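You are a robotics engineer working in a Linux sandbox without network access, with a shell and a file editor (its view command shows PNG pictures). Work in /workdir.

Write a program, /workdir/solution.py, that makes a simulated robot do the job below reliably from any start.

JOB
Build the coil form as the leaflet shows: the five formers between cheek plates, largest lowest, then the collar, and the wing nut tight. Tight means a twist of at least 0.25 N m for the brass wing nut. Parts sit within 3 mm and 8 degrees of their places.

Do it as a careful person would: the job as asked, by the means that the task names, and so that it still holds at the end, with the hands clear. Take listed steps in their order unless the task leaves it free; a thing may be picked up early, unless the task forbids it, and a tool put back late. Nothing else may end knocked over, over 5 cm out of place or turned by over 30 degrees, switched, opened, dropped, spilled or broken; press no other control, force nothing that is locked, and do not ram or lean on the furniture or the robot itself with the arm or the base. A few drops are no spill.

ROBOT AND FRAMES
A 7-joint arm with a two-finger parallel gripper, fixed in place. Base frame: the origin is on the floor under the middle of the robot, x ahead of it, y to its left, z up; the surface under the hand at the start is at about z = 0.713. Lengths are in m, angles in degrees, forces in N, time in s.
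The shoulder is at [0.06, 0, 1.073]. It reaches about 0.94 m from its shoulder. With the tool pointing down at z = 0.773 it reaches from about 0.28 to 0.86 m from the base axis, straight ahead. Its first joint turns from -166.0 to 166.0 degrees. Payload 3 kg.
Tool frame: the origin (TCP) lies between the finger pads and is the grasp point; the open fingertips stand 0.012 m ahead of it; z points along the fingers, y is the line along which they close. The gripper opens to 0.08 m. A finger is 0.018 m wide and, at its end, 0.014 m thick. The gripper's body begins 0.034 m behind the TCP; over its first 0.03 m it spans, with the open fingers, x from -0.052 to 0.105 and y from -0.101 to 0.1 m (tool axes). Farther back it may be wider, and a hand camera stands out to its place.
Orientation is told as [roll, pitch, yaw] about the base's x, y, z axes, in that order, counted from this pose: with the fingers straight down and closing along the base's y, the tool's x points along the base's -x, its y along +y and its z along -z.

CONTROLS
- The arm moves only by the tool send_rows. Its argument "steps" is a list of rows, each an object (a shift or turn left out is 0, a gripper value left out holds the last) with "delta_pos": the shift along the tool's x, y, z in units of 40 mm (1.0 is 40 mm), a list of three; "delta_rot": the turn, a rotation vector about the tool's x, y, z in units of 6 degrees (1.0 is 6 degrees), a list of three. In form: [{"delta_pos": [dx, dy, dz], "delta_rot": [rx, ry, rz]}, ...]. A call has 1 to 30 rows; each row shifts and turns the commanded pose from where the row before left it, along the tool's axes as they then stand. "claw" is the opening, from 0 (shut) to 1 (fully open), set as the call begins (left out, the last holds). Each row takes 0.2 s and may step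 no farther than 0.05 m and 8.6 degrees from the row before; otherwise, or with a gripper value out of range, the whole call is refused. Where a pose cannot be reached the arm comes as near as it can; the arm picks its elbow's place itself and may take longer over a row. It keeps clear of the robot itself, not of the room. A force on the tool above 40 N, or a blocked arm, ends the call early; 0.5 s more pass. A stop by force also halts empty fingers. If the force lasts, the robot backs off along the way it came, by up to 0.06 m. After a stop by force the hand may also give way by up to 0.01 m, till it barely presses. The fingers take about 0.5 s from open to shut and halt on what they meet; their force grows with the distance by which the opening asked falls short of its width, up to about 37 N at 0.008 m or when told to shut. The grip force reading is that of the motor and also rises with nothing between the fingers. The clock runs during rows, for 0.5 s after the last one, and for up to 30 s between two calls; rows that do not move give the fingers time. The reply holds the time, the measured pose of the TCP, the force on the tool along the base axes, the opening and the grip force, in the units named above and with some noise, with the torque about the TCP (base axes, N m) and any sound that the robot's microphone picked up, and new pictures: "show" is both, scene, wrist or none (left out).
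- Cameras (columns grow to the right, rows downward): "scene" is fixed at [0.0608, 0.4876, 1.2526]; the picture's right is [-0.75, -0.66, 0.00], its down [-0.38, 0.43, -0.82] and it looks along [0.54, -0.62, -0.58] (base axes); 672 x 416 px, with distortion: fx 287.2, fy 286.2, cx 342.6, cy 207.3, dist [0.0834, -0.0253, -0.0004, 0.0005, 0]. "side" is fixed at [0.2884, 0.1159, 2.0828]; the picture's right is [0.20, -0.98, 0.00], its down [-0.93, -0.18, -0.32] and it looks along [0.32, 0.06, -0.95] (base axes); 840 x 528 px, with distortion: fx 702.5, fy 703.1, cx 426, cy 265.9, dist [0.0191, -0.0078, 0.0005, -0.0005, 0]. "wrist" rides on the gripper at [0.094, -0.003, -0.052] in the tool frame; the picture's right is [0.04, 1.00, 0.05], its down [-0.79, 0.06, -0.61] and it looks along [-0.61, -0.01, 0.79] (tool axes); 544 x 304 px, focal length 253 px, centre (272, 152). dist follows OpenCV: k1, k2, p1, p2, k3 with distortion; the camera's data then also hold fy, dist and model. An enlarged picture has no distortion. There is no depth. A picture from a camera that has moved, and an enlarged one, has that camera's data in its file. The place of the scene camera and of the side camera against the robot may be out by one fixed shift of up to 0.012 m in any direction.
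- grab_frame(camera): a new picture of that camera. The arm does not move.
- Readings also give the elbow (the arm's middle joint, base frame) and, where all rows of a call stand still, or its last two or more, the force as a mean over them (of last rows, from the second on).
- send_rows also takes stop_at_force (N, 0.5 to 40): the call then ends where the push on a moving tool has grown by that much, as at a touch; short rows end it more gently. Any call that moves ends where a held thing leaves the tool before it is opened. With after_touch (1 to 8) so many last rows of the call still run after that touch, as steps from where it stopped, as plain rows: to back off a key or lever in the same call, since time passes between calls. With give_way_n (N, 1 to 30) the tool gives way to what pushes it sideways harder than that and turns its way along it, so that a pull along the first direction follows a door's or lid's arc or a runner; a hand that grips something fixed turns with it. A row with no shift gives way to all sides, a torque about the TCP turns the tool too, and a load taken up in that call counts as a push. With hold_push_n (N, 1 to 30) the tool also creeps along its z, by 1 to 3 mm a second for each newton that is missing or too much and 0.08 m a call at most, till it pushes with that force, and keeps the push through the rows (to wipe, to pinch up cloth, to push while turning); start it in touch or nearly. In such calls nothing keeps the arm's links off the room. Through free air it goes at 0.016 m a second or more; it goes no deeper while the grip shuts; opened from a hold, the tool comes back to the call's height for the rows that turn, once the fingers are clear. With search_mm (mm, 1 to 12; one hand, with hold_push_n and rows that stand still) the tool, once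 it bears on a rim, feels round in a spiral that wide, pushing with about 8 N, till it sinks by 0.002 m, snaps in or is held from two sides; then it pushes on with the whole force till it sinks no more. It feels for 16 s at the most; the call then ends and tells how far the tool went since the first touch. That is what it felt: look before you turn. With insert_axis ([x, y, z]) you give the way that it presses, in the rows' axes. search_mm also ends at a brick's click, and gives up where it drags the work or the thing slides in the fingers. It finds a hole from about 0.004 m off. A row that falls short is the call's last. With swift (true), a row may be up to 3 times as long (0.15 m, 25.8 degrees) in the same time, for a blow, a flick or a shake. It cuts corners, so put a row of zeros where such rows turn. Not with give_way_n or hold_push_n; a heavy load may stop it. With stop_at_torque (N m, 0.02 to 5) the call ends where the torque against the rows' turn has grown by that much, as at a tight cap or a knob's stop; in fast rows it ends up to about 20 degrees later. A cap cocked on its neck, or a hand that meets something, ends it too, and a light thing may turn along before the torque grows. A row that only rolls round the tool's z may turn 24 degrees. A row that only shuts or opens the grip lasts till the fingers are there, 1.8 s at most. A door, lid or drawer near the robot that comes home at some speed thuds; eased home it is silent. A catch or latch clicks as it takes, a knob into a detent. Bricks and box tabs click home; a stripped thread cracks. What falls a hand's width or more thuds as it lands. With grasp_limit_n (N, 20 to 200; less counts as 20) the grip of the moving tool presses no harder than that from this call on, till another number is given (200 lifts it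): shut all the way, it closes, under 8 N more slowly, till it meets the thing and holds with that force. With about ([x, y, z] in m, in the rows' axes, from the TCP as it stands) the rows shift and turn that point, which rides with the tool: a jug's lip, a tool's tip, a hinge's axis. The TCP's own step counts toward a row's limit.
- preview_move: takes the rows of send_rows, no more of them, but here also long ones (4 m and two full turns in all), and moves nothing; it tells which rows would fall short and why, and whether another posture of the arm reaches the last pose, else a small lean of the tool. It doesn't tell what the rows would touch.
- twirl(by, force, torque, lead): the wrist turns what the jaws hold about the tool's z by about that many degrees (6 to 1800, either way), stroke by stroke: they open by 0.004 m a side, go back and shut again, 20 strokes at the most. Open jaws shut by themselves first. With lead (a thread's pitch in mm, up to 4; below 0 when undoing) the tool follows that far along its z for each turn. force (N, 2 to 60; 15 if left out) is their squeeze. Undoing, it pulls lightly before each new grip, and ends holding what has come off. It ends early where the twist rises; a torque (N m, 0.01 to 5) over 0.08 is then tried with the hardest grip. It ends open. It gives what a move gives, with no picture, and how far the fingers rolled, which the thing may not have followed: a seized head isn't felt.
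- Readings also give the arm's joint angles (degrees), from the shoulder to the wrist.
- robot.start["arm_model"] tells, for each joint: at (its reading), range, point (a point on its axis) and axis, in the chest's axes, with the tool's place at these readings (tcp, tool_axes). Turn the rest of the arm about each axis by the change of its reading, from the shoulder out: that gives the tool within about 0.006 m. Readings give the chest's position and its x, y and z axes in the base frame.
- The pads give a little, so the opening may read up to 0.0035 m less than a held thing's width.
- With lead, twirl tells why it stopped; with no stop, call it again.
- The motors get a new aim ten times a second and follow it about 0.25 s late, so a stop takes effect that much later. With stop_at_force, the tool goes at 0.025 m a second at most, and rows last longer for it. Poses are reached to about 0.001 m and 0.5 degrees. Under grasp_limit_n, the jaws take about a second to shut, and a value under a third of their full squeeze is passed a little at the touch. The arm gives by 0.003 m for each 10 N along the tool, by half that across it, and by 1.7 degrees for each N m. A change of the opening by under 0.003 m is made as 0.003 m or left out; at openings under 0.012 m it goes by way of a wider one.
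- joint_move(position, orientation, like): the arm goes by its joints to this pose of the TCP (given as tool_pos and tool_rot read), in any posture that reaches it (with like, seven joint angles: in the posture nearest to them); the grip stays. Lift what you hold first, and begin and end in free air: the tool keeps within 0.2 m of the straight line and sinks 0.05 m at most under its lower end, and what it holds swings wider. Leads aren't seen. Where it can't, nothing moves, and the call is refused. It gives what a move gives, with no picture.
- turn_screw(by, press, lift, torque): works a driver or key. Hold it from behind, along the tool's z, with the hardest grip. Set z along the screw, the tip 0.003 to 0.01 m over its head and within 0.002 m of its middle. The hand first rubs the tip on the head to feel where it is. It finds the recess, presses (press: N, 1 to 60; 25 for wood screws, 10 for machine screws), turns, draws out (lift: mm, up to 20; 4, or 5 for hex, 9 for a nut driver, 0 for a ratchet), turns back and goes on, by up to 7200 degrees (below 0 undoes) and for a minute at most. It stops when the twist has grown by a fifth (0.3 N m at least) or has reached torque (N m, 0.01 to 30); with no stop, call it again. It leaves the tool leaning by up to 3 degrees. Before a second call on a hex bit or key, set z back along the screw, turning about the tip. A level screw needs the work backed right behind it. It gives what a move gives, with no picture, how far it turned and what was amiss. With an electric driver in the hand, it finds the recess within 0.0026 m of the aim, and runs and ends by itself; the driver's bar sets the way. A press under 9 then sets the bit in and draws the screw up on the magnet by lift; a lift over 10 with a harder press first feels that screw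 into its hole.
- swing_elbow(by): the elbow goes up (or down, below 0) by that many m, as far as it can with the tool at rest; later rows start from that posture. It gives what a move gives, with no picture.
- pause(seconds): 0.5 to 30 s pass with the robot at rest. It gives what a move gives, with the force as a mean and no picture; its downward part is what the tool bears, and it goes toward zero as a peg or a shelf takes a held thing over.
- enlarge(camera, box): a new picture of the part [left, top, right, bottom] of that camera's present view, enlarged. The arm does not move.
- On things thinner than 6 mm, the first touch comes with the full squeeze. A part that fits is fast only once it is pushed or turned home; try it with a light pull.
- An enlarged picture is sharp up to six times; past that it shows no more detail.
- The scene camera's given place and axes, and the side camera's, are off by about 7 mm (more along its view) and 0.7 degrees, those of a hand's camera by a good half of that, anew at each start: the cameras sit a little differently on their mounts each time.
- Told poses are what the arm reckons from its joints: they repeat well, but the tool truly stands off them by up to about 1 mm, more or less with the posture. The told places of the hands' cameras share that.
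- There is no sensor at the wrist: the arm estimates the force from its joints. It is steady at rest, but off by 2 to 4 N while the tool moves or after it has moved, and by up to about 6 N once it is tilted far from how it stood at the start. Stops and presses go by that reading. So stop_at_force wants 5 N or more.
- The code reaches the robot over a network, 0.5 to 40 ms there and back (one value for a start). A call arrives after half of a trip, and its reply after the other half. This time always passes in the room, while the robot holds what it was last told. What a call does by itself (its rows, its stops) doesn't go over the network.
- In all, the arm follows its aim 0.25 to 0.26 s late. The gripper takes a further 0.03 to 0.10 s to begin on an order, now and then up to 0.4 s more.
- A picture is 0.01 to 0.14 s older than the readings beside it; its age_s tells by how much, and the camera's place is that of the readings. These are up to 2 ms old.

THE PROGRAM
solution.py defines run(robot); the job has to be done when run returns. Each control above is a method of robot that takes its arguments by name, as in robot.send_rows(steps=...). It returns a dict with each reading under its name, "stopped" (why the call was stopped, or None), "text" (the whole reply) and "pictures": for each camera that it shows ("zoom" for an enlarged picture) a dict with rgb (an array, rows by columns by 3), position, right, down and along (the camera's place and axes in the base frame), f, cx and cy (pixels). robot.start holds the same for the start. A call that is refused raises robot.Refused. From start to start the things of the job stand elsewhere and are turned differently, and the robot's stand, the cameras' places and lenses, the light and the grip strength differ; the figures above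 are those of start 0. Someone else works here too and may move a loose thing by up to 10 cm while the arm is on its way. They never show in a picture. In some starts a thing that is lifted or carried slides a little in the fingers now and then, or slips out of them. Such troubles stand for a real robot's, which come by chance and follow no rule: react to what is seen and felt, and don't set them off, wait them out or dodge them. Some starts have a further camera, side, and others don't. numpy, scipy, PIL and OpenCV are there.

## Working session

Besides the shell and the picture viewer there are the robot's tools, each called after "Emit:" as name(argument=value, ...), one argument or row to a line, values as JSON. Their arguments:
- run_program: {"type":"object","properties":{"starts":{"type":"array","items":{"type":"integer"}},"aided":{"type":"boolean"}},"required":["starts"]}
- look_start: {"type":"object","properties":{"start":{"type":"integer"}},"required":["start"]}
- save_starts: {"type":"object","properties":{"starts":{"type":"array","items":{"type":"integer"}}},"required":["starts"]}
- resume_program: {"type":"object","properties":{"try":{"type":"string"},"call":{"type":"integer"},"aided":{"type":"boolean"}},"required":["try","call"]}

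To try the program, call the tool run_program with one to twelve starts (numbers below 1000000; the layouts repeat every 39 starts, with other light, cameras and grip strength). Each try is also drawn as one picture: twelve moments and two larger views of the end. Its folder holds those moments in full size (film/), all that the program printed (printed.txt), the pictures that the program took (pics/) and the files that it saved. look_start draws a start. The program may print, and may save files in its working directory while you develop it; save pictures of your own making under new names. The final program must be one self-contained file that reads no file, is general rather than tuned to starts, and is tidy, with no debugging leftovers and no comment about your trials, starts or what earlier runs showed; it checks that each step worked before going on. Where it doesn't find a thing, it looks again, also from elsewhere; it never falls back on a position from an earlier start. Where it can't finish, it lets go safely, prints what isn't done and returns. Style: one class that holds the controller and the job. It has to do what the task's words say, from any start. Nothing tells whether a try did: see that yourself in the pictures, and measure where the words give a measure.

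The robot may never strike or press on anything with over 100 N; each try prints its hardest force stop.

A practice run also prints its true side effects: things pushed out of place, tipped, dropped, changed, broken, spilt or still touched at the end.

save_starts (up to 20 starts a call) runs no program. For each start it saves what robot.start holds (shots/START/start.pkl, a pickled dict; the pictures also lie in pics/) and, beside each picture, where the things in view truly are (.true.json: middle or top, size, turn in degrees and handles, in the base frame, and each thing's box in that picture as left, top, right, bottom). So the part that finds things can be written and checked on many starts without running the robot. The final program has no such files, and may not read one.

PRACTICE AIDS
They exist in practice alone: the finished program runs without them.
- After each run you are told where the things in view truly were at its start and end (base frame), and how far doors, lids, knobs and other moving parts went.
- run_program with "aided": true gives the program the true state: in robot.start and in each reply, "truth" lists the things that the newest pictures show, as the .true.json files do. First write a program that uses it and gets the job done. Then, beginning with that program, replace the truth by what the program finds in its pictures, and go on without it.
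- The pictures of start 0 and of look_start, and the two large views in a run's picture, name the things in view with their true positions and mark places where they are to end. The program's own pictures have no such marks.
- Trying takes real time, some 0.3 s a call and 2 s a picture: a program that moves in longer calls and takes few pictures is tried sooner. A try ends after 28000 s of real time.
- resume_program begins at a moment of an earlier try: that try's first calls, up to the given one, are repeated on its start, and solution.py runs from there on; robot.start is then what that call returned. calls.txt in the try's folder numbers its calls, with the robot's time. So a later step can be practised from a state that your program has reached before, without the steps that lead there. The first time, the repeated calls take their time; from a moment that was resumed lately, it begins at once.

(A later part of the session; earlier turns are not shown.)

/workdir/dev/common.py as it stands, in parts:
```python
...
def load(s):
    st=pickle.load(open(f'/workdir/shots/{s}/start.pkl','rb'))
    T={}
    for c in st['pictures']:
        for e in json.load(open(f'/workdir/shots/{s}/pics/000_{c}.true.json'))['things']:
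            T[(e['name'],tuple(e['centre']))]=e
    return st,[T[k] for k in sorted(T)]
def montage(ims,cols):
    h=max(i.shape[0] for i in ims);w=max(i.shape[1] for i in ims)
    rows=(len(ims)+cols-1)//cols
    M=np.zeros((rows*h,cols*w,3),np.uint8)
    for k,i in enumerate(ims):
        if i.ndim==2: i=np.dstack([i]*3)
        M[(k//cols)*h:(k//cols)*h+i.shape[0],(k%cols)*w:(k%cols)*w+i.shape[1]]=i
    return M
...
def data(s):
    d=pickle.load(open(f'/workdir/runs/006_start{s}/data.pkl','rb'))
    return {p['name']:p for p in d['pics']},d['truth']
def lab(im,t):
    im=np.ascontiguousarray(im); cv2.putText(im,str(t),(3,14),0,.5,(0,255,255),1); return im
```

```bash
cd /workdir; cat solution.py | tail -150; python -c "
import pickle
s=pickle.load(open('shots/0/start.pkl','rb'))
print(s.keys())
print(s['arm_model'])
print(s['text'])
for k,p in s['pictures'].items(): print(k,{a:(b if a!='rgb' else b.shape) for a,b in p.items()})
"; cat shots/0/pics/*side*.true.json | head -80
```

```text
import numpy as np, cv2, pickle, os, time
from scipy.spatial.transform import Rotation as Rot
R0=np.diag([-1.,1,-1])
def rot(axis,deg): return Rot.from_euler(axis,deg,degrees=True).as_matrix()
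def toR(rpy): return Rot.from_euler('xyz',rpy,degrees=True).as_matrix()@R0
def toRPY(R): return Rot.from_matrix(R@R0).as_euler('xyz',degrees=True)
def ori(yaw,lean=0): return rot('z',yaw)@rot('y',lean)@R0
class X:
    def __init__(s,robot):
        s.r=robot; s.last=robot.start; s.n=0
    @property
    def p(s): return np.array(s.last['tool_pos'])
    @property
    def R(s): return toR(s.last['tool_rot'])
    def rows(s,p,R,step=.045,ang=8,n=None):
        p0,Ra=s.p,s.R
        rv=Rot.from_matrix(Ra.T@R).as_rotvec()
        d=np.array(p)-p0
        n=n or int(max(1,np.ceil(np.linalg.norm(d)/step),np.ceil(np.degrees(np.linalg.norm(rv))/ang)))
        out=[]
        for i in range(n):
            Ri=Ra@Rot.from_rotvec(rv*i/n).as_matrix()
            out.append(dict(delta_pos=(Ri.T@d/n/.04).tolist(),delta_rot=(np.degrees(rv)/n/6).tolist()))
        return out
    def go(s,p,R=None,step=.045,ang=8,n=None,quiet=False,**kw):
        R=s.R if R is None else R
        rows=s.rows(p,R,step,ang,n)
        for i in range(0,len(rows),30):
            s.last=s.r.send_rows(steps=rows[i:i+30],**kw)
            if s.last['stopped']: break
        if not quiet: print('go',np.round(p,4),'err mm',((s.p-p)*1e3).round(1),'deg',np.degrees(Rot.from_matrix(s.R@R.T).as_rotvec()).round(2),s.last['wrist_force'],s.last['ft_torque'],s.last['grip_width'],s.last['joint angles'],s.last['stopped'],'t',s.last['time_s'])
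        return s.last
    def call(s,name,**kw):
        r=getattr(s.r,name)(**kw)
        if 'tool_pos' in r: s.last=r
        print(name,{k:v for k,v in kw.items() if k!='steps'},'->',r['text'].replace('\n',' | '))
        return r
    def save(s,name,pic):
        d=dict(pic); d['tool_pos']=s.last['tool_pos']; d['tool_rot']=s.last['tool_rot']
        pickle.dump(d,open(name+'.pkl','wb'))
        cv2.imwrite(name+'.png',pic['rgb'][...,::-1])
    def snap(s,name,cam='wrist'):
        r=s.r.grab_frame(camera=cam); pic=r['pictures'][cam]; s.save(name,pic); return pic
    def zoom(s,name,base,P,rad,cam='wrist'):
        u=proj(base,P); z=(np.array(P)-base['position'])@base['along']; h=base['f']*rad/z
        H,W=base['rgb'].shape[:2]
        box=[int(max(0,u[0]-h)),int(max(0,u[1]-h)),int(min(W,u[0]+h)),int(min(H,u[1]+h))]
        t=time.time()
        r=s.r.enlarge(camera=cam,box=box); pic=r['pictures']['zoom']; s.save(name,pic)
        print('zoom',name,box,pic['rgb'].shape,{k:v for k,v in pic.items() if k in('f','cx','cy')},round(time.time()-t,2))
        return pic
def proj(c,P):
    d=np.array(P)-c['position']; z=d@c['along']
    return np.stack([c['cx']+c['f']*(d@c['right'])/z,c['cy']+c['f']*(d@c['down'])/z],-1)
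class Y(X):
    """tracks the commanded pose"""
    def __init__(s,robot):
        X.__init__(s,robot); s.cp,s.cR=s.p,s.R; s.data=[]
    def yawrel(s,p,R):
        az=np.degrees(np.arctan2(p[1],p[0]-.06)); y=np.degrees(np.arctan2(-R[0,1],R[1,1]))
        return (y-az+135)%360-135+az
    def rows(s,p,R,step=.045,ang=8,n=None):
        p0,Ra=s.cp,s.cR
        dy=s.yawrel(p,R)-s.yawrel(p0,Ra)
        rv=Rot.from_matrix((rot('z',dy)@Ra).T@R).as_rotvec(); d=np.array(p)-p0
        n=n or int(max(1,np.ceil(np.linalg.norm(d)/step),np.ceil(np.hypot(np.degrees(np.linalg.norm(rv)),dy)/ang)))
        Rs=[rot('z',dy*i/n)@Ra@Rot.from_rotvec(rv*i/n).as_matrix() for i in range(n+1)]
        return [dict(delta_pos=(a.T@d/n/.04).tolist(),delta_rot=(np.degrees(Rot.from_matrix(a.T@b).as_rotvec())/6).tolist()) for a,b in zip(Rs,Rs[1:])]+[{}]
    def go(s,p,R=None,**kw):
        R=s.cR if R is None else R
        r=X.go(s,p,R,**kw); s.cp,s.cR=np.array(p,float),R
        if r['stopped'] or np.linalg.norm(s.p-p)>.004:
            print('   SHORT',r['text'].split('\n')[-1][:300]); s.cp,s.cR=s.p,s.R
        return r
    def save(s,name,pic):
        d=dict(pic); d['tool_pos']=s.last['tool_pos']; d['tool_rot']=s.last['tool_rot']; d['q']=s.last['joint angles']; d['name']=name; d['grip']=s.last['grip_width']
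        s.data.append(d)
    def zoom(s,name,base,P,rad,cam='wrist'):
        u=proj(base,P); z=(np.array(P)-base['position'])@base['along']; h=min(152,base['f']*rad/z); w=h*544/304
        u=np.clip(u,[w,h],[544-w,304-h])
        pic=s.r.enlarge(camera=cam,box=[max(0,u[0]-w),max(0,u[1]-h),u[0]+w,u[1]+h])['pictures']['zoom']; s.save(name,pic); return pic
def run(robot):
    x=Y(robot)
    T=robot.start['truth']
    g=lambda n:[e for e in T if n in e['name']]
    w=robot.start['pictures']['wrist']; cam=x.R.T@(w['position']-x.p); al=x.R.T@w['along']
    def view(name,C,yawrel,lean,dist,rads):
        az=np.degrees(np.arctan2(C[1],C[0]-.06)); R=ori(az+yawrel,lean)
        p=np.array(C)-R@(cam+al*dist)
        pv=robot.preview_move(steps=x.rows(p,R,step=.1,ang=20))['text']
        if 'short' in pv: print(name,'r %.2f'%np.hypot(C[0]-.06,C[1]),yawrel,lean,dist,pv); return
        x.go(p,R); b=x.snap(name)
        for i,(P,r) in enumerate(rads): x.zoom(name+'z%d'%i,b,P,r)
        return b
    def up():
        x.go([x.cp[0],x.cp[1],max(.92,x.cp[2])],quiet=True)
    a=g('arbor')[0]; A=np.array(a['centre']); top=A.copy(); top[2]=a['foot_top_z'][1]-.012; A[2]=a['foot_top_z'][0]+.025
    print(robot.preview_move(steps=[{}]))
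    view('arbhigh',A,0,10,.42,[])
    for i,(yr,le,di) in enumerate([(0,0,.3),(-80,0,.27),(0,20,.25),(80,0,.27),(170,0,.27),(170,20,.25)]):
        b=view('arb%d'%i,A,yr,le,di,[(A,.1),(top,.03)])
    for n,rad in [('plate',.16),('coil former',.16)]:
        C=np.mean([e['centre'] for e in g(n)+(g('nut')+g('collar') if n!='plate' else [])],0)
        up()
        for i,(yr,le,di) in enumerate([(170,15,.3),(90,20,.3),(0,10,.3)]): view(n[:4]+'s%d'%i,C,yr,le,di,[(C,rad)])
        e=min(g(n),key=lambda e:abs(np.hypot(e['centre'][0]-.06,e['centre'][1])-.58)+5*max(0,.24-np.hypot(*(e['centre']-A)[:2]))); C=np.array(e['centre']); print(e)
        for i,(yr,le,di) in enumerate([(0,0,.15),(-90,0,.15),(0,30,.15),(90,0,.15),(180,0,.15),(90,30,.15),(0,10,.22)]):
            view(n[:4]+'%d'%i,C,yr,le,di,[(C,e['size'][1]*.6)])
    for n in ['collar','nut']:
        C=np.array(g(n)[0]['centre'])
        for i,(yr,le,di) in enumerate([(0,0,.13),(0,30,.13),(90,10,.13)]):
            if np.hypot(*(C-A)[:2])<.2: di=.26
            view(n+'%d'%i,C,yr,le,di,[(C,.032)])
    for c in [0,.3,.6]:
        x.last=robot.send_rows(steps=[{}],claw=c); b=x.snap('fing%d'%(c*10)); x.zoom('fing%dz'%(c*10),b,x.p,.02+c*.02)
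    pickle.dump(dict(pics=x.data,truth=T),open('data.pkl','wb'))
dict_keys(['stopped', 'text', 'time_s', 'tool_pos', 'tool_rot', 'wrist_force', 'ft_torque', 'grip_width', 'finger_force', 'joint angles', 'elbow', 'chest position', 'chest axes', 'pictures', 'arm_model'])
{'at': [22.7, -2.01, 1.96, 132.59, 0.07, 49.47, 24.6], 'range': [[-164.0, 164.0], [-99.0, 99.0], [-164.0, 164.0], [6.0, 174.0], [-164.0, 164.0], [-33.0, 179.0], [-209.0, 119.0]], 'point': [[0.06, 0.0, 0.0], [0.06, 0.0, 0.0], [0.0498, -0.0043, 0.3158], [0.1247, 0.0301, 0.3187], [0.4386, 0.1739, 0.1315], [0.4386, 0.1739, 0.1315], [0.5186, 0.2105, 0.0244]], 'axis': [[0.0, 0.0, 1.0], [-0.3858, 0.9226, 0.0], [-0.0323, -0.0135, 0.9994], [-0.4171, 0.9089, -0.0012], [0.6905, 0.316, -0.6506], [-0.4163, 0.9092, -0.0002], [-0.0008, -0.0007, -1.0]], 'slides': [False, False, False, False, False, False, False], 'tcp': [0.5185, 0.2104, -0.0756], 'tool_axes': [[-1.0, -0.0001, 0.0008], [-0.0001, 1.0, -0.0007], [-0.0008, -0.0007, -1.0]]}
time_s: 0.0
tool_pos: [0.5185, 0.2104, 0.9976]
tool_rot: [0.0, 0.0, 0.0]
wrist_force: [0.1, 0.0, -0.2]
ft_torque: [-0.02, 0.0, 0.01]
grip_width: 0.0802
finger_force: 0.0
joint angles: [22.7, -2.0, 2.0, 132.6, 0.1, 49.5, 24.6]
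elbow: [0.1249, 0.0301, 1.3921]
chest position: [-0.0, 0.0, 1.0731]
chest axes: [[1.0, -0.0001, 0.0], [0.0001, 1.0, 0.0], [0.0, 0.0, 1.0]]
scene {'position': array([0.0608, 0.4876, 1.2526]), 'right': array([-0.7536, -0.6573,  0.    ]), 'down': array([-0.3788,  0.4344, -0.8172]), 'along': array([ 0.5371, -0.6159, -0.5763]), 'f': 287.2, 'cx': 342.6, 'cy': 207.3, 'fy': 286.2, 'dist': array([ 0.0834, -0.0253, -0.0004,  0.0005,  0.    ]), 'model': 'radial', 'age_s': 0.027, 'rgb': (416, 672, 3)}
wrist {'position': array([0.4239, 0.2073, 1.048 ]), 'right': array([-0.0373,  0.9982, -0.0473]), 'down': array([0.7881, 0.0584, 0.6128]), 'along': array([ 0.6143, -0.0144, -0.7889]), 'f': 252.7, 'cx': 272.0, 'cy': 152.0, 'age_s': 0.042, 'rgb': (304, 544, 3)}
side {'position': array([0.2884, 0.1159, 2.0828]), 'right': array([ 0.1952, -0.9808,  0.    ]), 'down': array([-0.9288, -0.1849, -0.3211]), 'along': array([ 0.315 ,  0.0627, -0.947 ]), 'f': 702.5, 'cx': 426.0, 'cy': 265.9, 'fy': 703.1, 'dist': array([ 0.0191, -0.0078,  0.0005, -0.0005,  0.    ]), 'model': 'radial', 'age_s': 0.044, 'rgb': (528, 840, 3)}
{"time_s": 0.0, "things": [{"name": "former arbor", "centre": [0.701, 0.192, 0.785], "size": [0.107, 0.146, 0.145], "yaw": -118.0, "tilt": 0, "foot_top_z": [0.713, 0.858], "box": [407, 246, 471, 310]}, {"name": "brown cheek plate", "centre": [0.575, 0.512, 0.734], "size": [0.055, 0.105, 0.005], "yaw": 96.0, "tilt": 0, "foot_top_z": [0.732, 0.737], "box": [238, 289, 273, 343]}, {"name": "red coil former", "centre": [0.695, -0.09, 0.729], "size": [0.043, 0.09, 0.014], "yaw": -95.0, "tilt": 0, "foot_top_z": [0.722, 0.736], "box": [553, 295, 582, 341]}, {"name": "brown cheek plate", "centre": [0.618, 0.43, 0.734], "size": [0.055, 0.105, 0.005], "yaw": -89.0, "tilt": 0, "foot_top_z": [0.732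, 0.737], "box": [282, 276, 320, 330]}, {"name": "yellow coil former", "centre": [0.8, -0.15, 0.729], "size": [0.039, 0.08, 0.014], "yaw": -19.0, "tilt": 0, "foot_top_z": [0.722, 0.736], "box": [584, 258, 625, 289]}, {"name": "brown cheek plate", "centre": [0.655, 0.358, 0.734], "size": [0.055, 0.105, 0.005], "yaw": -75.0, "tilt": 0, "foot_top_z": [0.732, 0.737], "box": [327, 267, 355, 311]}, {"name": "green coil former", "centre": [0.777, -0.026, 0.729], "size": [0.035, 0.07, 0.014], "yaw": 25.0, "tilt": 0, "foot_top_z": [0.722, 0.736], "box": [523, 261, 560, 284]}, {"name": "brown cheek plate", "centre": [0.706, 0.566, 0.734], "size": [0.055, 0.105, 0.005], "yaw": -75.0, "tilt": 0, "foot_top_z": [0.732, 0.737], "box": [233, 224, 261, 275]}, {"name": "blue coil former", "centre": [0.683, -0.153, 0.729], "size": [0.031, 0.06, 0.014], "yaw": -36.0, "tilt": 0, "foot_top_z": [0.722, 0.736], "box": [584, 315, 614, 344]}, {"name": "brown cheek plate", "centre": [0.741, 0.495, 0.734], "size": [0.055, 0.105, 0.005], "yaw": -60.0, "tilt": 0, "foot_top_z": [0.732, 0.737], "box": [268, 215, 304, 266]}, {"name": "white coil former", "centre": [0.685, -0.033, 0.729], "size": [0.027, 0.051, 0.014], "yaw": 55.0, "tilt": 0, "foot_top_z": [0.722, 0.736], "box": [526, 304, 550, 328]}, {"name": "brown cheek plate", "centre": [0.779, 0.414, 0.734], "size": [0.055, 0.105, 0.005], "yaw": 118.0, "tilt": 0, "foot_top_z": [0.732, 0.737], "box": [311, 206, 347, 256]}, {"name": "clamp collar", "centre": [0.578, -0.021, 0.728], "size": [0.031, 0.031, 0.011], "yaw": 4.0, "tilt": 0, "foot_top_z": [0.722, 0.733], "box": [515, 360, 532, 377]}, {"name": "brass wing nut", "centre": [0.578, -0.116, 0.733], "size": [0.044, 0.018, 0.021], "yaw": 27.0, "tilt": 0, "foot_top_z": [0.722, 0.744], "box": [568, 367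, 579, 389]}, {"name": "cheek board", "centre": [0.678, 0.463, 0.722], "size": [0.247, 0.27, 0.019], "yaw": -65.0, "tilt": 0, "foot_top_z": [0.713, 0.732], "box": [224, 202, 358, 352]}]}
```

View /workdir/start0/pics/000_side.png

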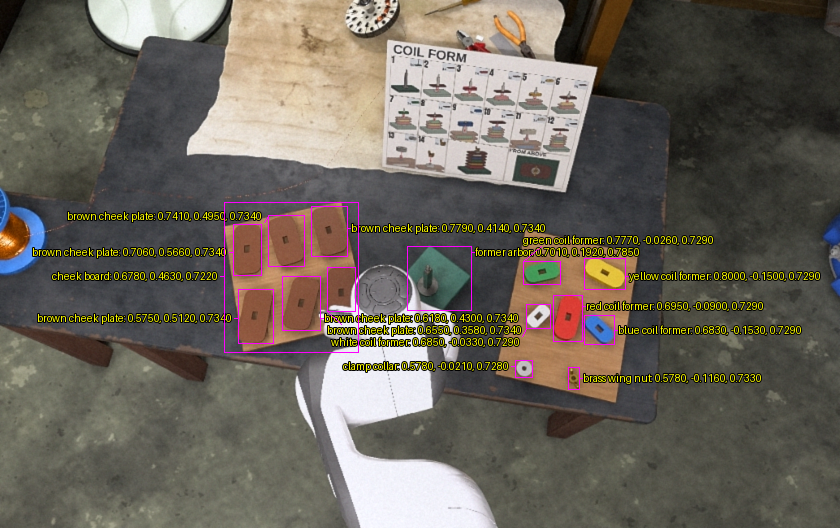

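```bash
cd /workdir; ls runs/003_start0 runs/005_start0 | head -120; cat dev/mont.py; cat dev/clear.py; python - <<'E'
import sys; sys.path.insert(0,'dev')
from common import *
D,T=data(4)
ims=[lab(D[k]['rgb'][...,::-1].copy(),k) for k in ['arbhigh','arb0','arb0z0','arb0z1','arb1z0','arb1z1','plats2','coils2','nut0z0','nut1z0','collar0z0','fing3']]
cv2.imwrite('dev/a.png',montage(ims,3))
E
```

```text
runs/003_start0:
a0.pkl
a0.png
a0t.pkl
a0t.png
a0z.pkl
a0z.png
a1.pkl
a1.png
a1t.pkl
a1t.png
a1z.pkl
a1z.png
a2.pkl
a2.png
a2t.pkl
a2t.png
a2z.pkl
a2z.png
a3.pkl
a3.png
a3t.pkl
a3t.png
a3z.pkl
a3z.png
calls.txt
collar0.pkl
collar0.png
collar0z.pkl
collar0z.png
collar1.pkl
collar1.png
collar1z.pkl
collar1z.png
film
film.png
hand_scene.pkl
hand_scene.png
hand_scene2.pkl
hand_scene2.png
nut0.pkl
nut0.png
nut0z.pkl
nut0z.png
nut1.pkl
nut1.png
nut1z.pkl
nut1z.png
nut2.pkl
nut2.png
nut2z.pkl
nut2z.png
pics
pl0.pkl
pl0.png
pl0z.pkl
pl0z.png
pl1.pkl
pl1.png
pl1z.pkl
pl1z.png
pl2.pkl
pl2.png
pl2z.pkl
pl2z.png
printed.txt
red0.pkl
red0.png
red0z.pkl
red0z.png
solution.py
white0.pkl
white0.png
white0z.pkl
white0z.png

runs/005_start0:
calls.txt
film
film.png
p1_held.pkl
p1_held.png
p1_in03.pkl
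p1_in03.png
p1_in07.pkl
p1_in07.png
p1_in11.pkl
p1_in11.png
p1_in15.pkl
p1_in15.png
p1_in19.pkl
p1_in19.png
p1_low.pkl
p1_low.png
p1_over.pkl
p1_over.png
p1_pre.pkl
p1_pre.png
p1_rel.pkl
p1_rel.png
p1_sc.pkl
p1_sc.png
p1_sc2.pkl
p1_sc2.png
p2_held.pkl
p2_held.png
p2_in03.pkl
p2_in03.png
p2_low.pkl
p2_low.png
p2_over.pkl
p2_over.png
p2_pre.pkl
p2_pre.png
p2_rel.pkl
p2_rel.png
p2_sc.pkl
p2_sc.png
p2_sc2.pkl
p2_sc2.png
import sys;sys.path.insert(0,'/workdir/dev')
from common import *
import os
out=sys.argv[1];cols=int(sys.argv[2]);sc=float(sys.argv[3])
ims=[]
for f in sys.argv[4:]:
    im=cv2.imread(f)
    if sc!=1: im=cv2.resize(im,None,fx=sc,fy=sc,interpolation=cv2.INTER_AREA if sc<1 else cv2.INTER_CUBIC)
    cv2.putText(im,os.path.basename(f)[:-4],(3,14),0,.5,(0,255,255),1); ims.append(im)
cv2.imwrite(out,montage(ims,cols))
import sys;sys.path.insert(0,'dev')
from common import *
def sd(e,P):
    a=np.radians(e['yaw']); R=np.array([[np.cos(a),np.sin(a)],[-np.sin(a),np.cos(a)]])
    q=(P-e['centre'][:2])@R.T; w,l=e['size'][:2]
    r=min(w,l)*(.3 if 'plate' in e['name'] else .45 if 'former' in e['name'] else .5)
    d=np.abs(q)-[w/2-r,l/2-r]
    return np.linalg.norm(np.maximum(d,0),axis=-1)+np.minimum(d.max(-1),0)-r
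def clear(e,others):
    a=np.radians(e['yaw']); R=np.array([[np.cos(a),np.sin(a)],[-np.sin(a),np.cos(a)]])
    w,l=e['size'][:2]; m=l/2-w*(.3 if 'plate' in e['name'] else .45)-.002
    best=(-1,0)
    for d in np.linspace(-m,m,21):
        P=np.array([[s*(w/2+t),d+x] for s in(-1,1) for t in (0,.007,.014) for x in np.linspace(-.009,.009,7)])@R+e['centre'][:2]
        c=min([sd(o,P).min() for o in others]+[.05]); best=max(best,(c,d))
    return best
for s in range(39):
    st,T=load(s)
    a=np.array([e for e in T if 'arbor' in e['name']][0]['centre'])
    F=sorted([e for e in T if 'coil former' in e['name']],key=lambda e:-e['size'][1]); rest=[e for e in T if 'nut' in e['name'] or 'collar' in e['name']]
    P=[e for e in T if 'plate' in e['name']]
    dmin=min(np.hypot(*(e['centre']-a)[:2]) for e in F+P+rest)
    o=['%.0f'%(clear(e,F[i+1:]+rest)[0]*1e3) for i,e in enumerate(F)]
    pl=[]
    while len(P)>1:
        c=[clear(e,[x for x in P if x is not e])[0] for e in P]; pl.append('%.0f'%(max(c)*1e3)); P.pop(int(np.argmax(c)))
    print(s,' '.join(o),'| plates',' '.join(pl),'| nearest to post %.3f'%dmin)
```

View /workdir/dev/a.png

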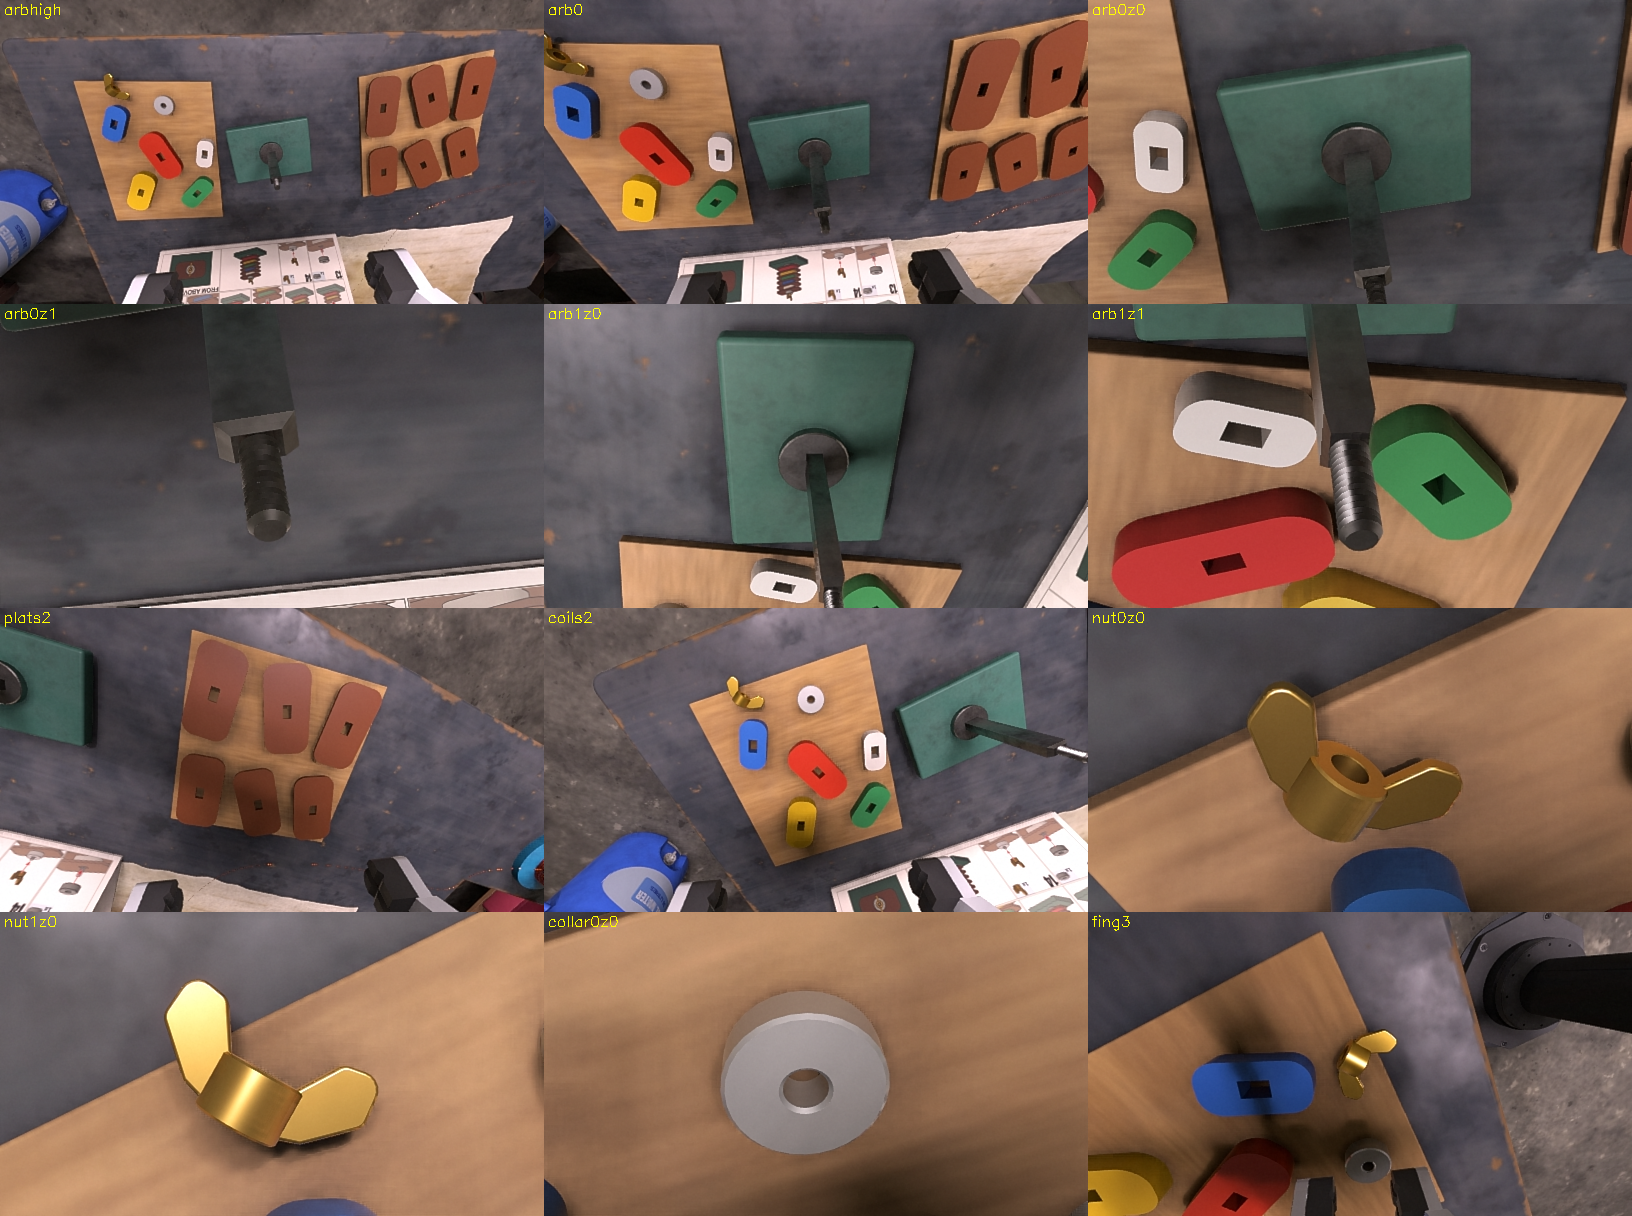

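```bash
cd /workdir; python dev/mont.py dev/a.png 3 1 runs/003_start0/a0z.png runs/003_start0/a1z.png runs/003_start0/a2z.png runs/003_start0/a3z.png runs/003_start0/a0t.png runs/003_start0/a1t.png runs/003_start0/a2t.png runs/003_start0/a3t.png runs/003_start0/nut0z.png runs/003_start0/nut1z.png runs/003_start0/nut2z.png runs/003_start0/hand_scene2.png
python - <<'E'
import sys; sys.path.insert(0,'dev')
from common import *
names=set()
for s in range(39):
    st,T=load(s)
    for e in T: names.add(e['name'])
print(names)
c=pickle.load(open('dev/cal0.pkl','rb'))
np.set_printoptions(suppress=True,linewidth=200)
for k,x in c.items(): print(k,(x[:3]*1e3).round(1),np.degrees(x[3:6]).round(2),(x[10:]*1e3).round(2))
E
```

```text
{'brown cheek plate', 'cheek board', 'red coil former', 'brass wing nut', 'green coil former', 'yellow coil former', 'former board', 'white coil former', 'clamp collar', 'former arbor', 'blue coil former', 'coil form leaflet'}
(1, 'coil former') [-3.3  4.4  7.2] [-0.48  0.51  0.01] [62.26 32.25 13.24 16.63 10.6 ]
(1, 'plate') [-3.2  4.9  7.9] [-0.3   0.48 -0.14] [107.88  56.05  16.26  16.31  10.42]
(4, 'coil former') [ 0.4 -3.5  6.2] [-0.36  0.2   0.23] [63.48 32.86 13.48 17.05 10.91]
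(4, 'plate') [ 0.7 -3.8  6.4] [-0.44  0.14 -0.08] [110.31  57.21  16.45  16.89  10.82]
(7, 'coil former') [-3.  -1.5  5.9] [ 0.21 -0.28  0.19] [62.18 32.18 13.24 16.74 10.74]
(7, 'plate') [-2.5 -1.1  6.4] [ 0.4  -0.45 -0.12] [108.13  56.    16.39  16.56  10.67]
(11, 'coil former') [ 3.2 -1.6 -1.2] [-0.17 -0.2   0.55] [67.05 34.67 14.29 18.   11.52]
(11, 'plate') [ 2.3 -1.1 -2.6] [-0.02  0.06  0.17] [117.63  60.97  17.77  18.05  11.6 ]
(15, 'coil former') [-1.3 -0.6 -6.4] [-0.61 -0.09  0.39] [85.54 41.05 17.89 15.47  9.88]
(15, 'plate') [-1.6 -0.2 -6. ] [-0.43 -0.03  0.53] [100.31  52.02  15.09  15.5    9.84]
(18, 'coil former') [-0.3  3.8 -1.4] [ 0.21 -0.32  0.16] [60.93 31.51 13.02 16.29 10.4 ]
(18, 'plate') [-0.3  3.9 -2. ] [ 0.2  -0.28 -0.01] [106.26  55.13  15.93  16.24  10.38]
(31, 'coil former') [-1.   4.2 -0.6] [-0.4   0.46  0.87] [76.31 37.4  16.14 15.31  9.76]
(31, 'plate') [-1.2  3.9 -0.1] [-0.49  0.56 -0.24] [100.18  51.94  15.06  15.22   9.7 ]
(37, 'coil former') [ 2.4  1.  -0.3] [ 0.    0.15 -0.19] [76.09 37.24 16.04 15.33  9.7 ]
(37, 'plate') [2.5 1.  0.9] [-0.01  0.14 -0.09] [99.58 51.71 15.05 15.17  9.64]
```

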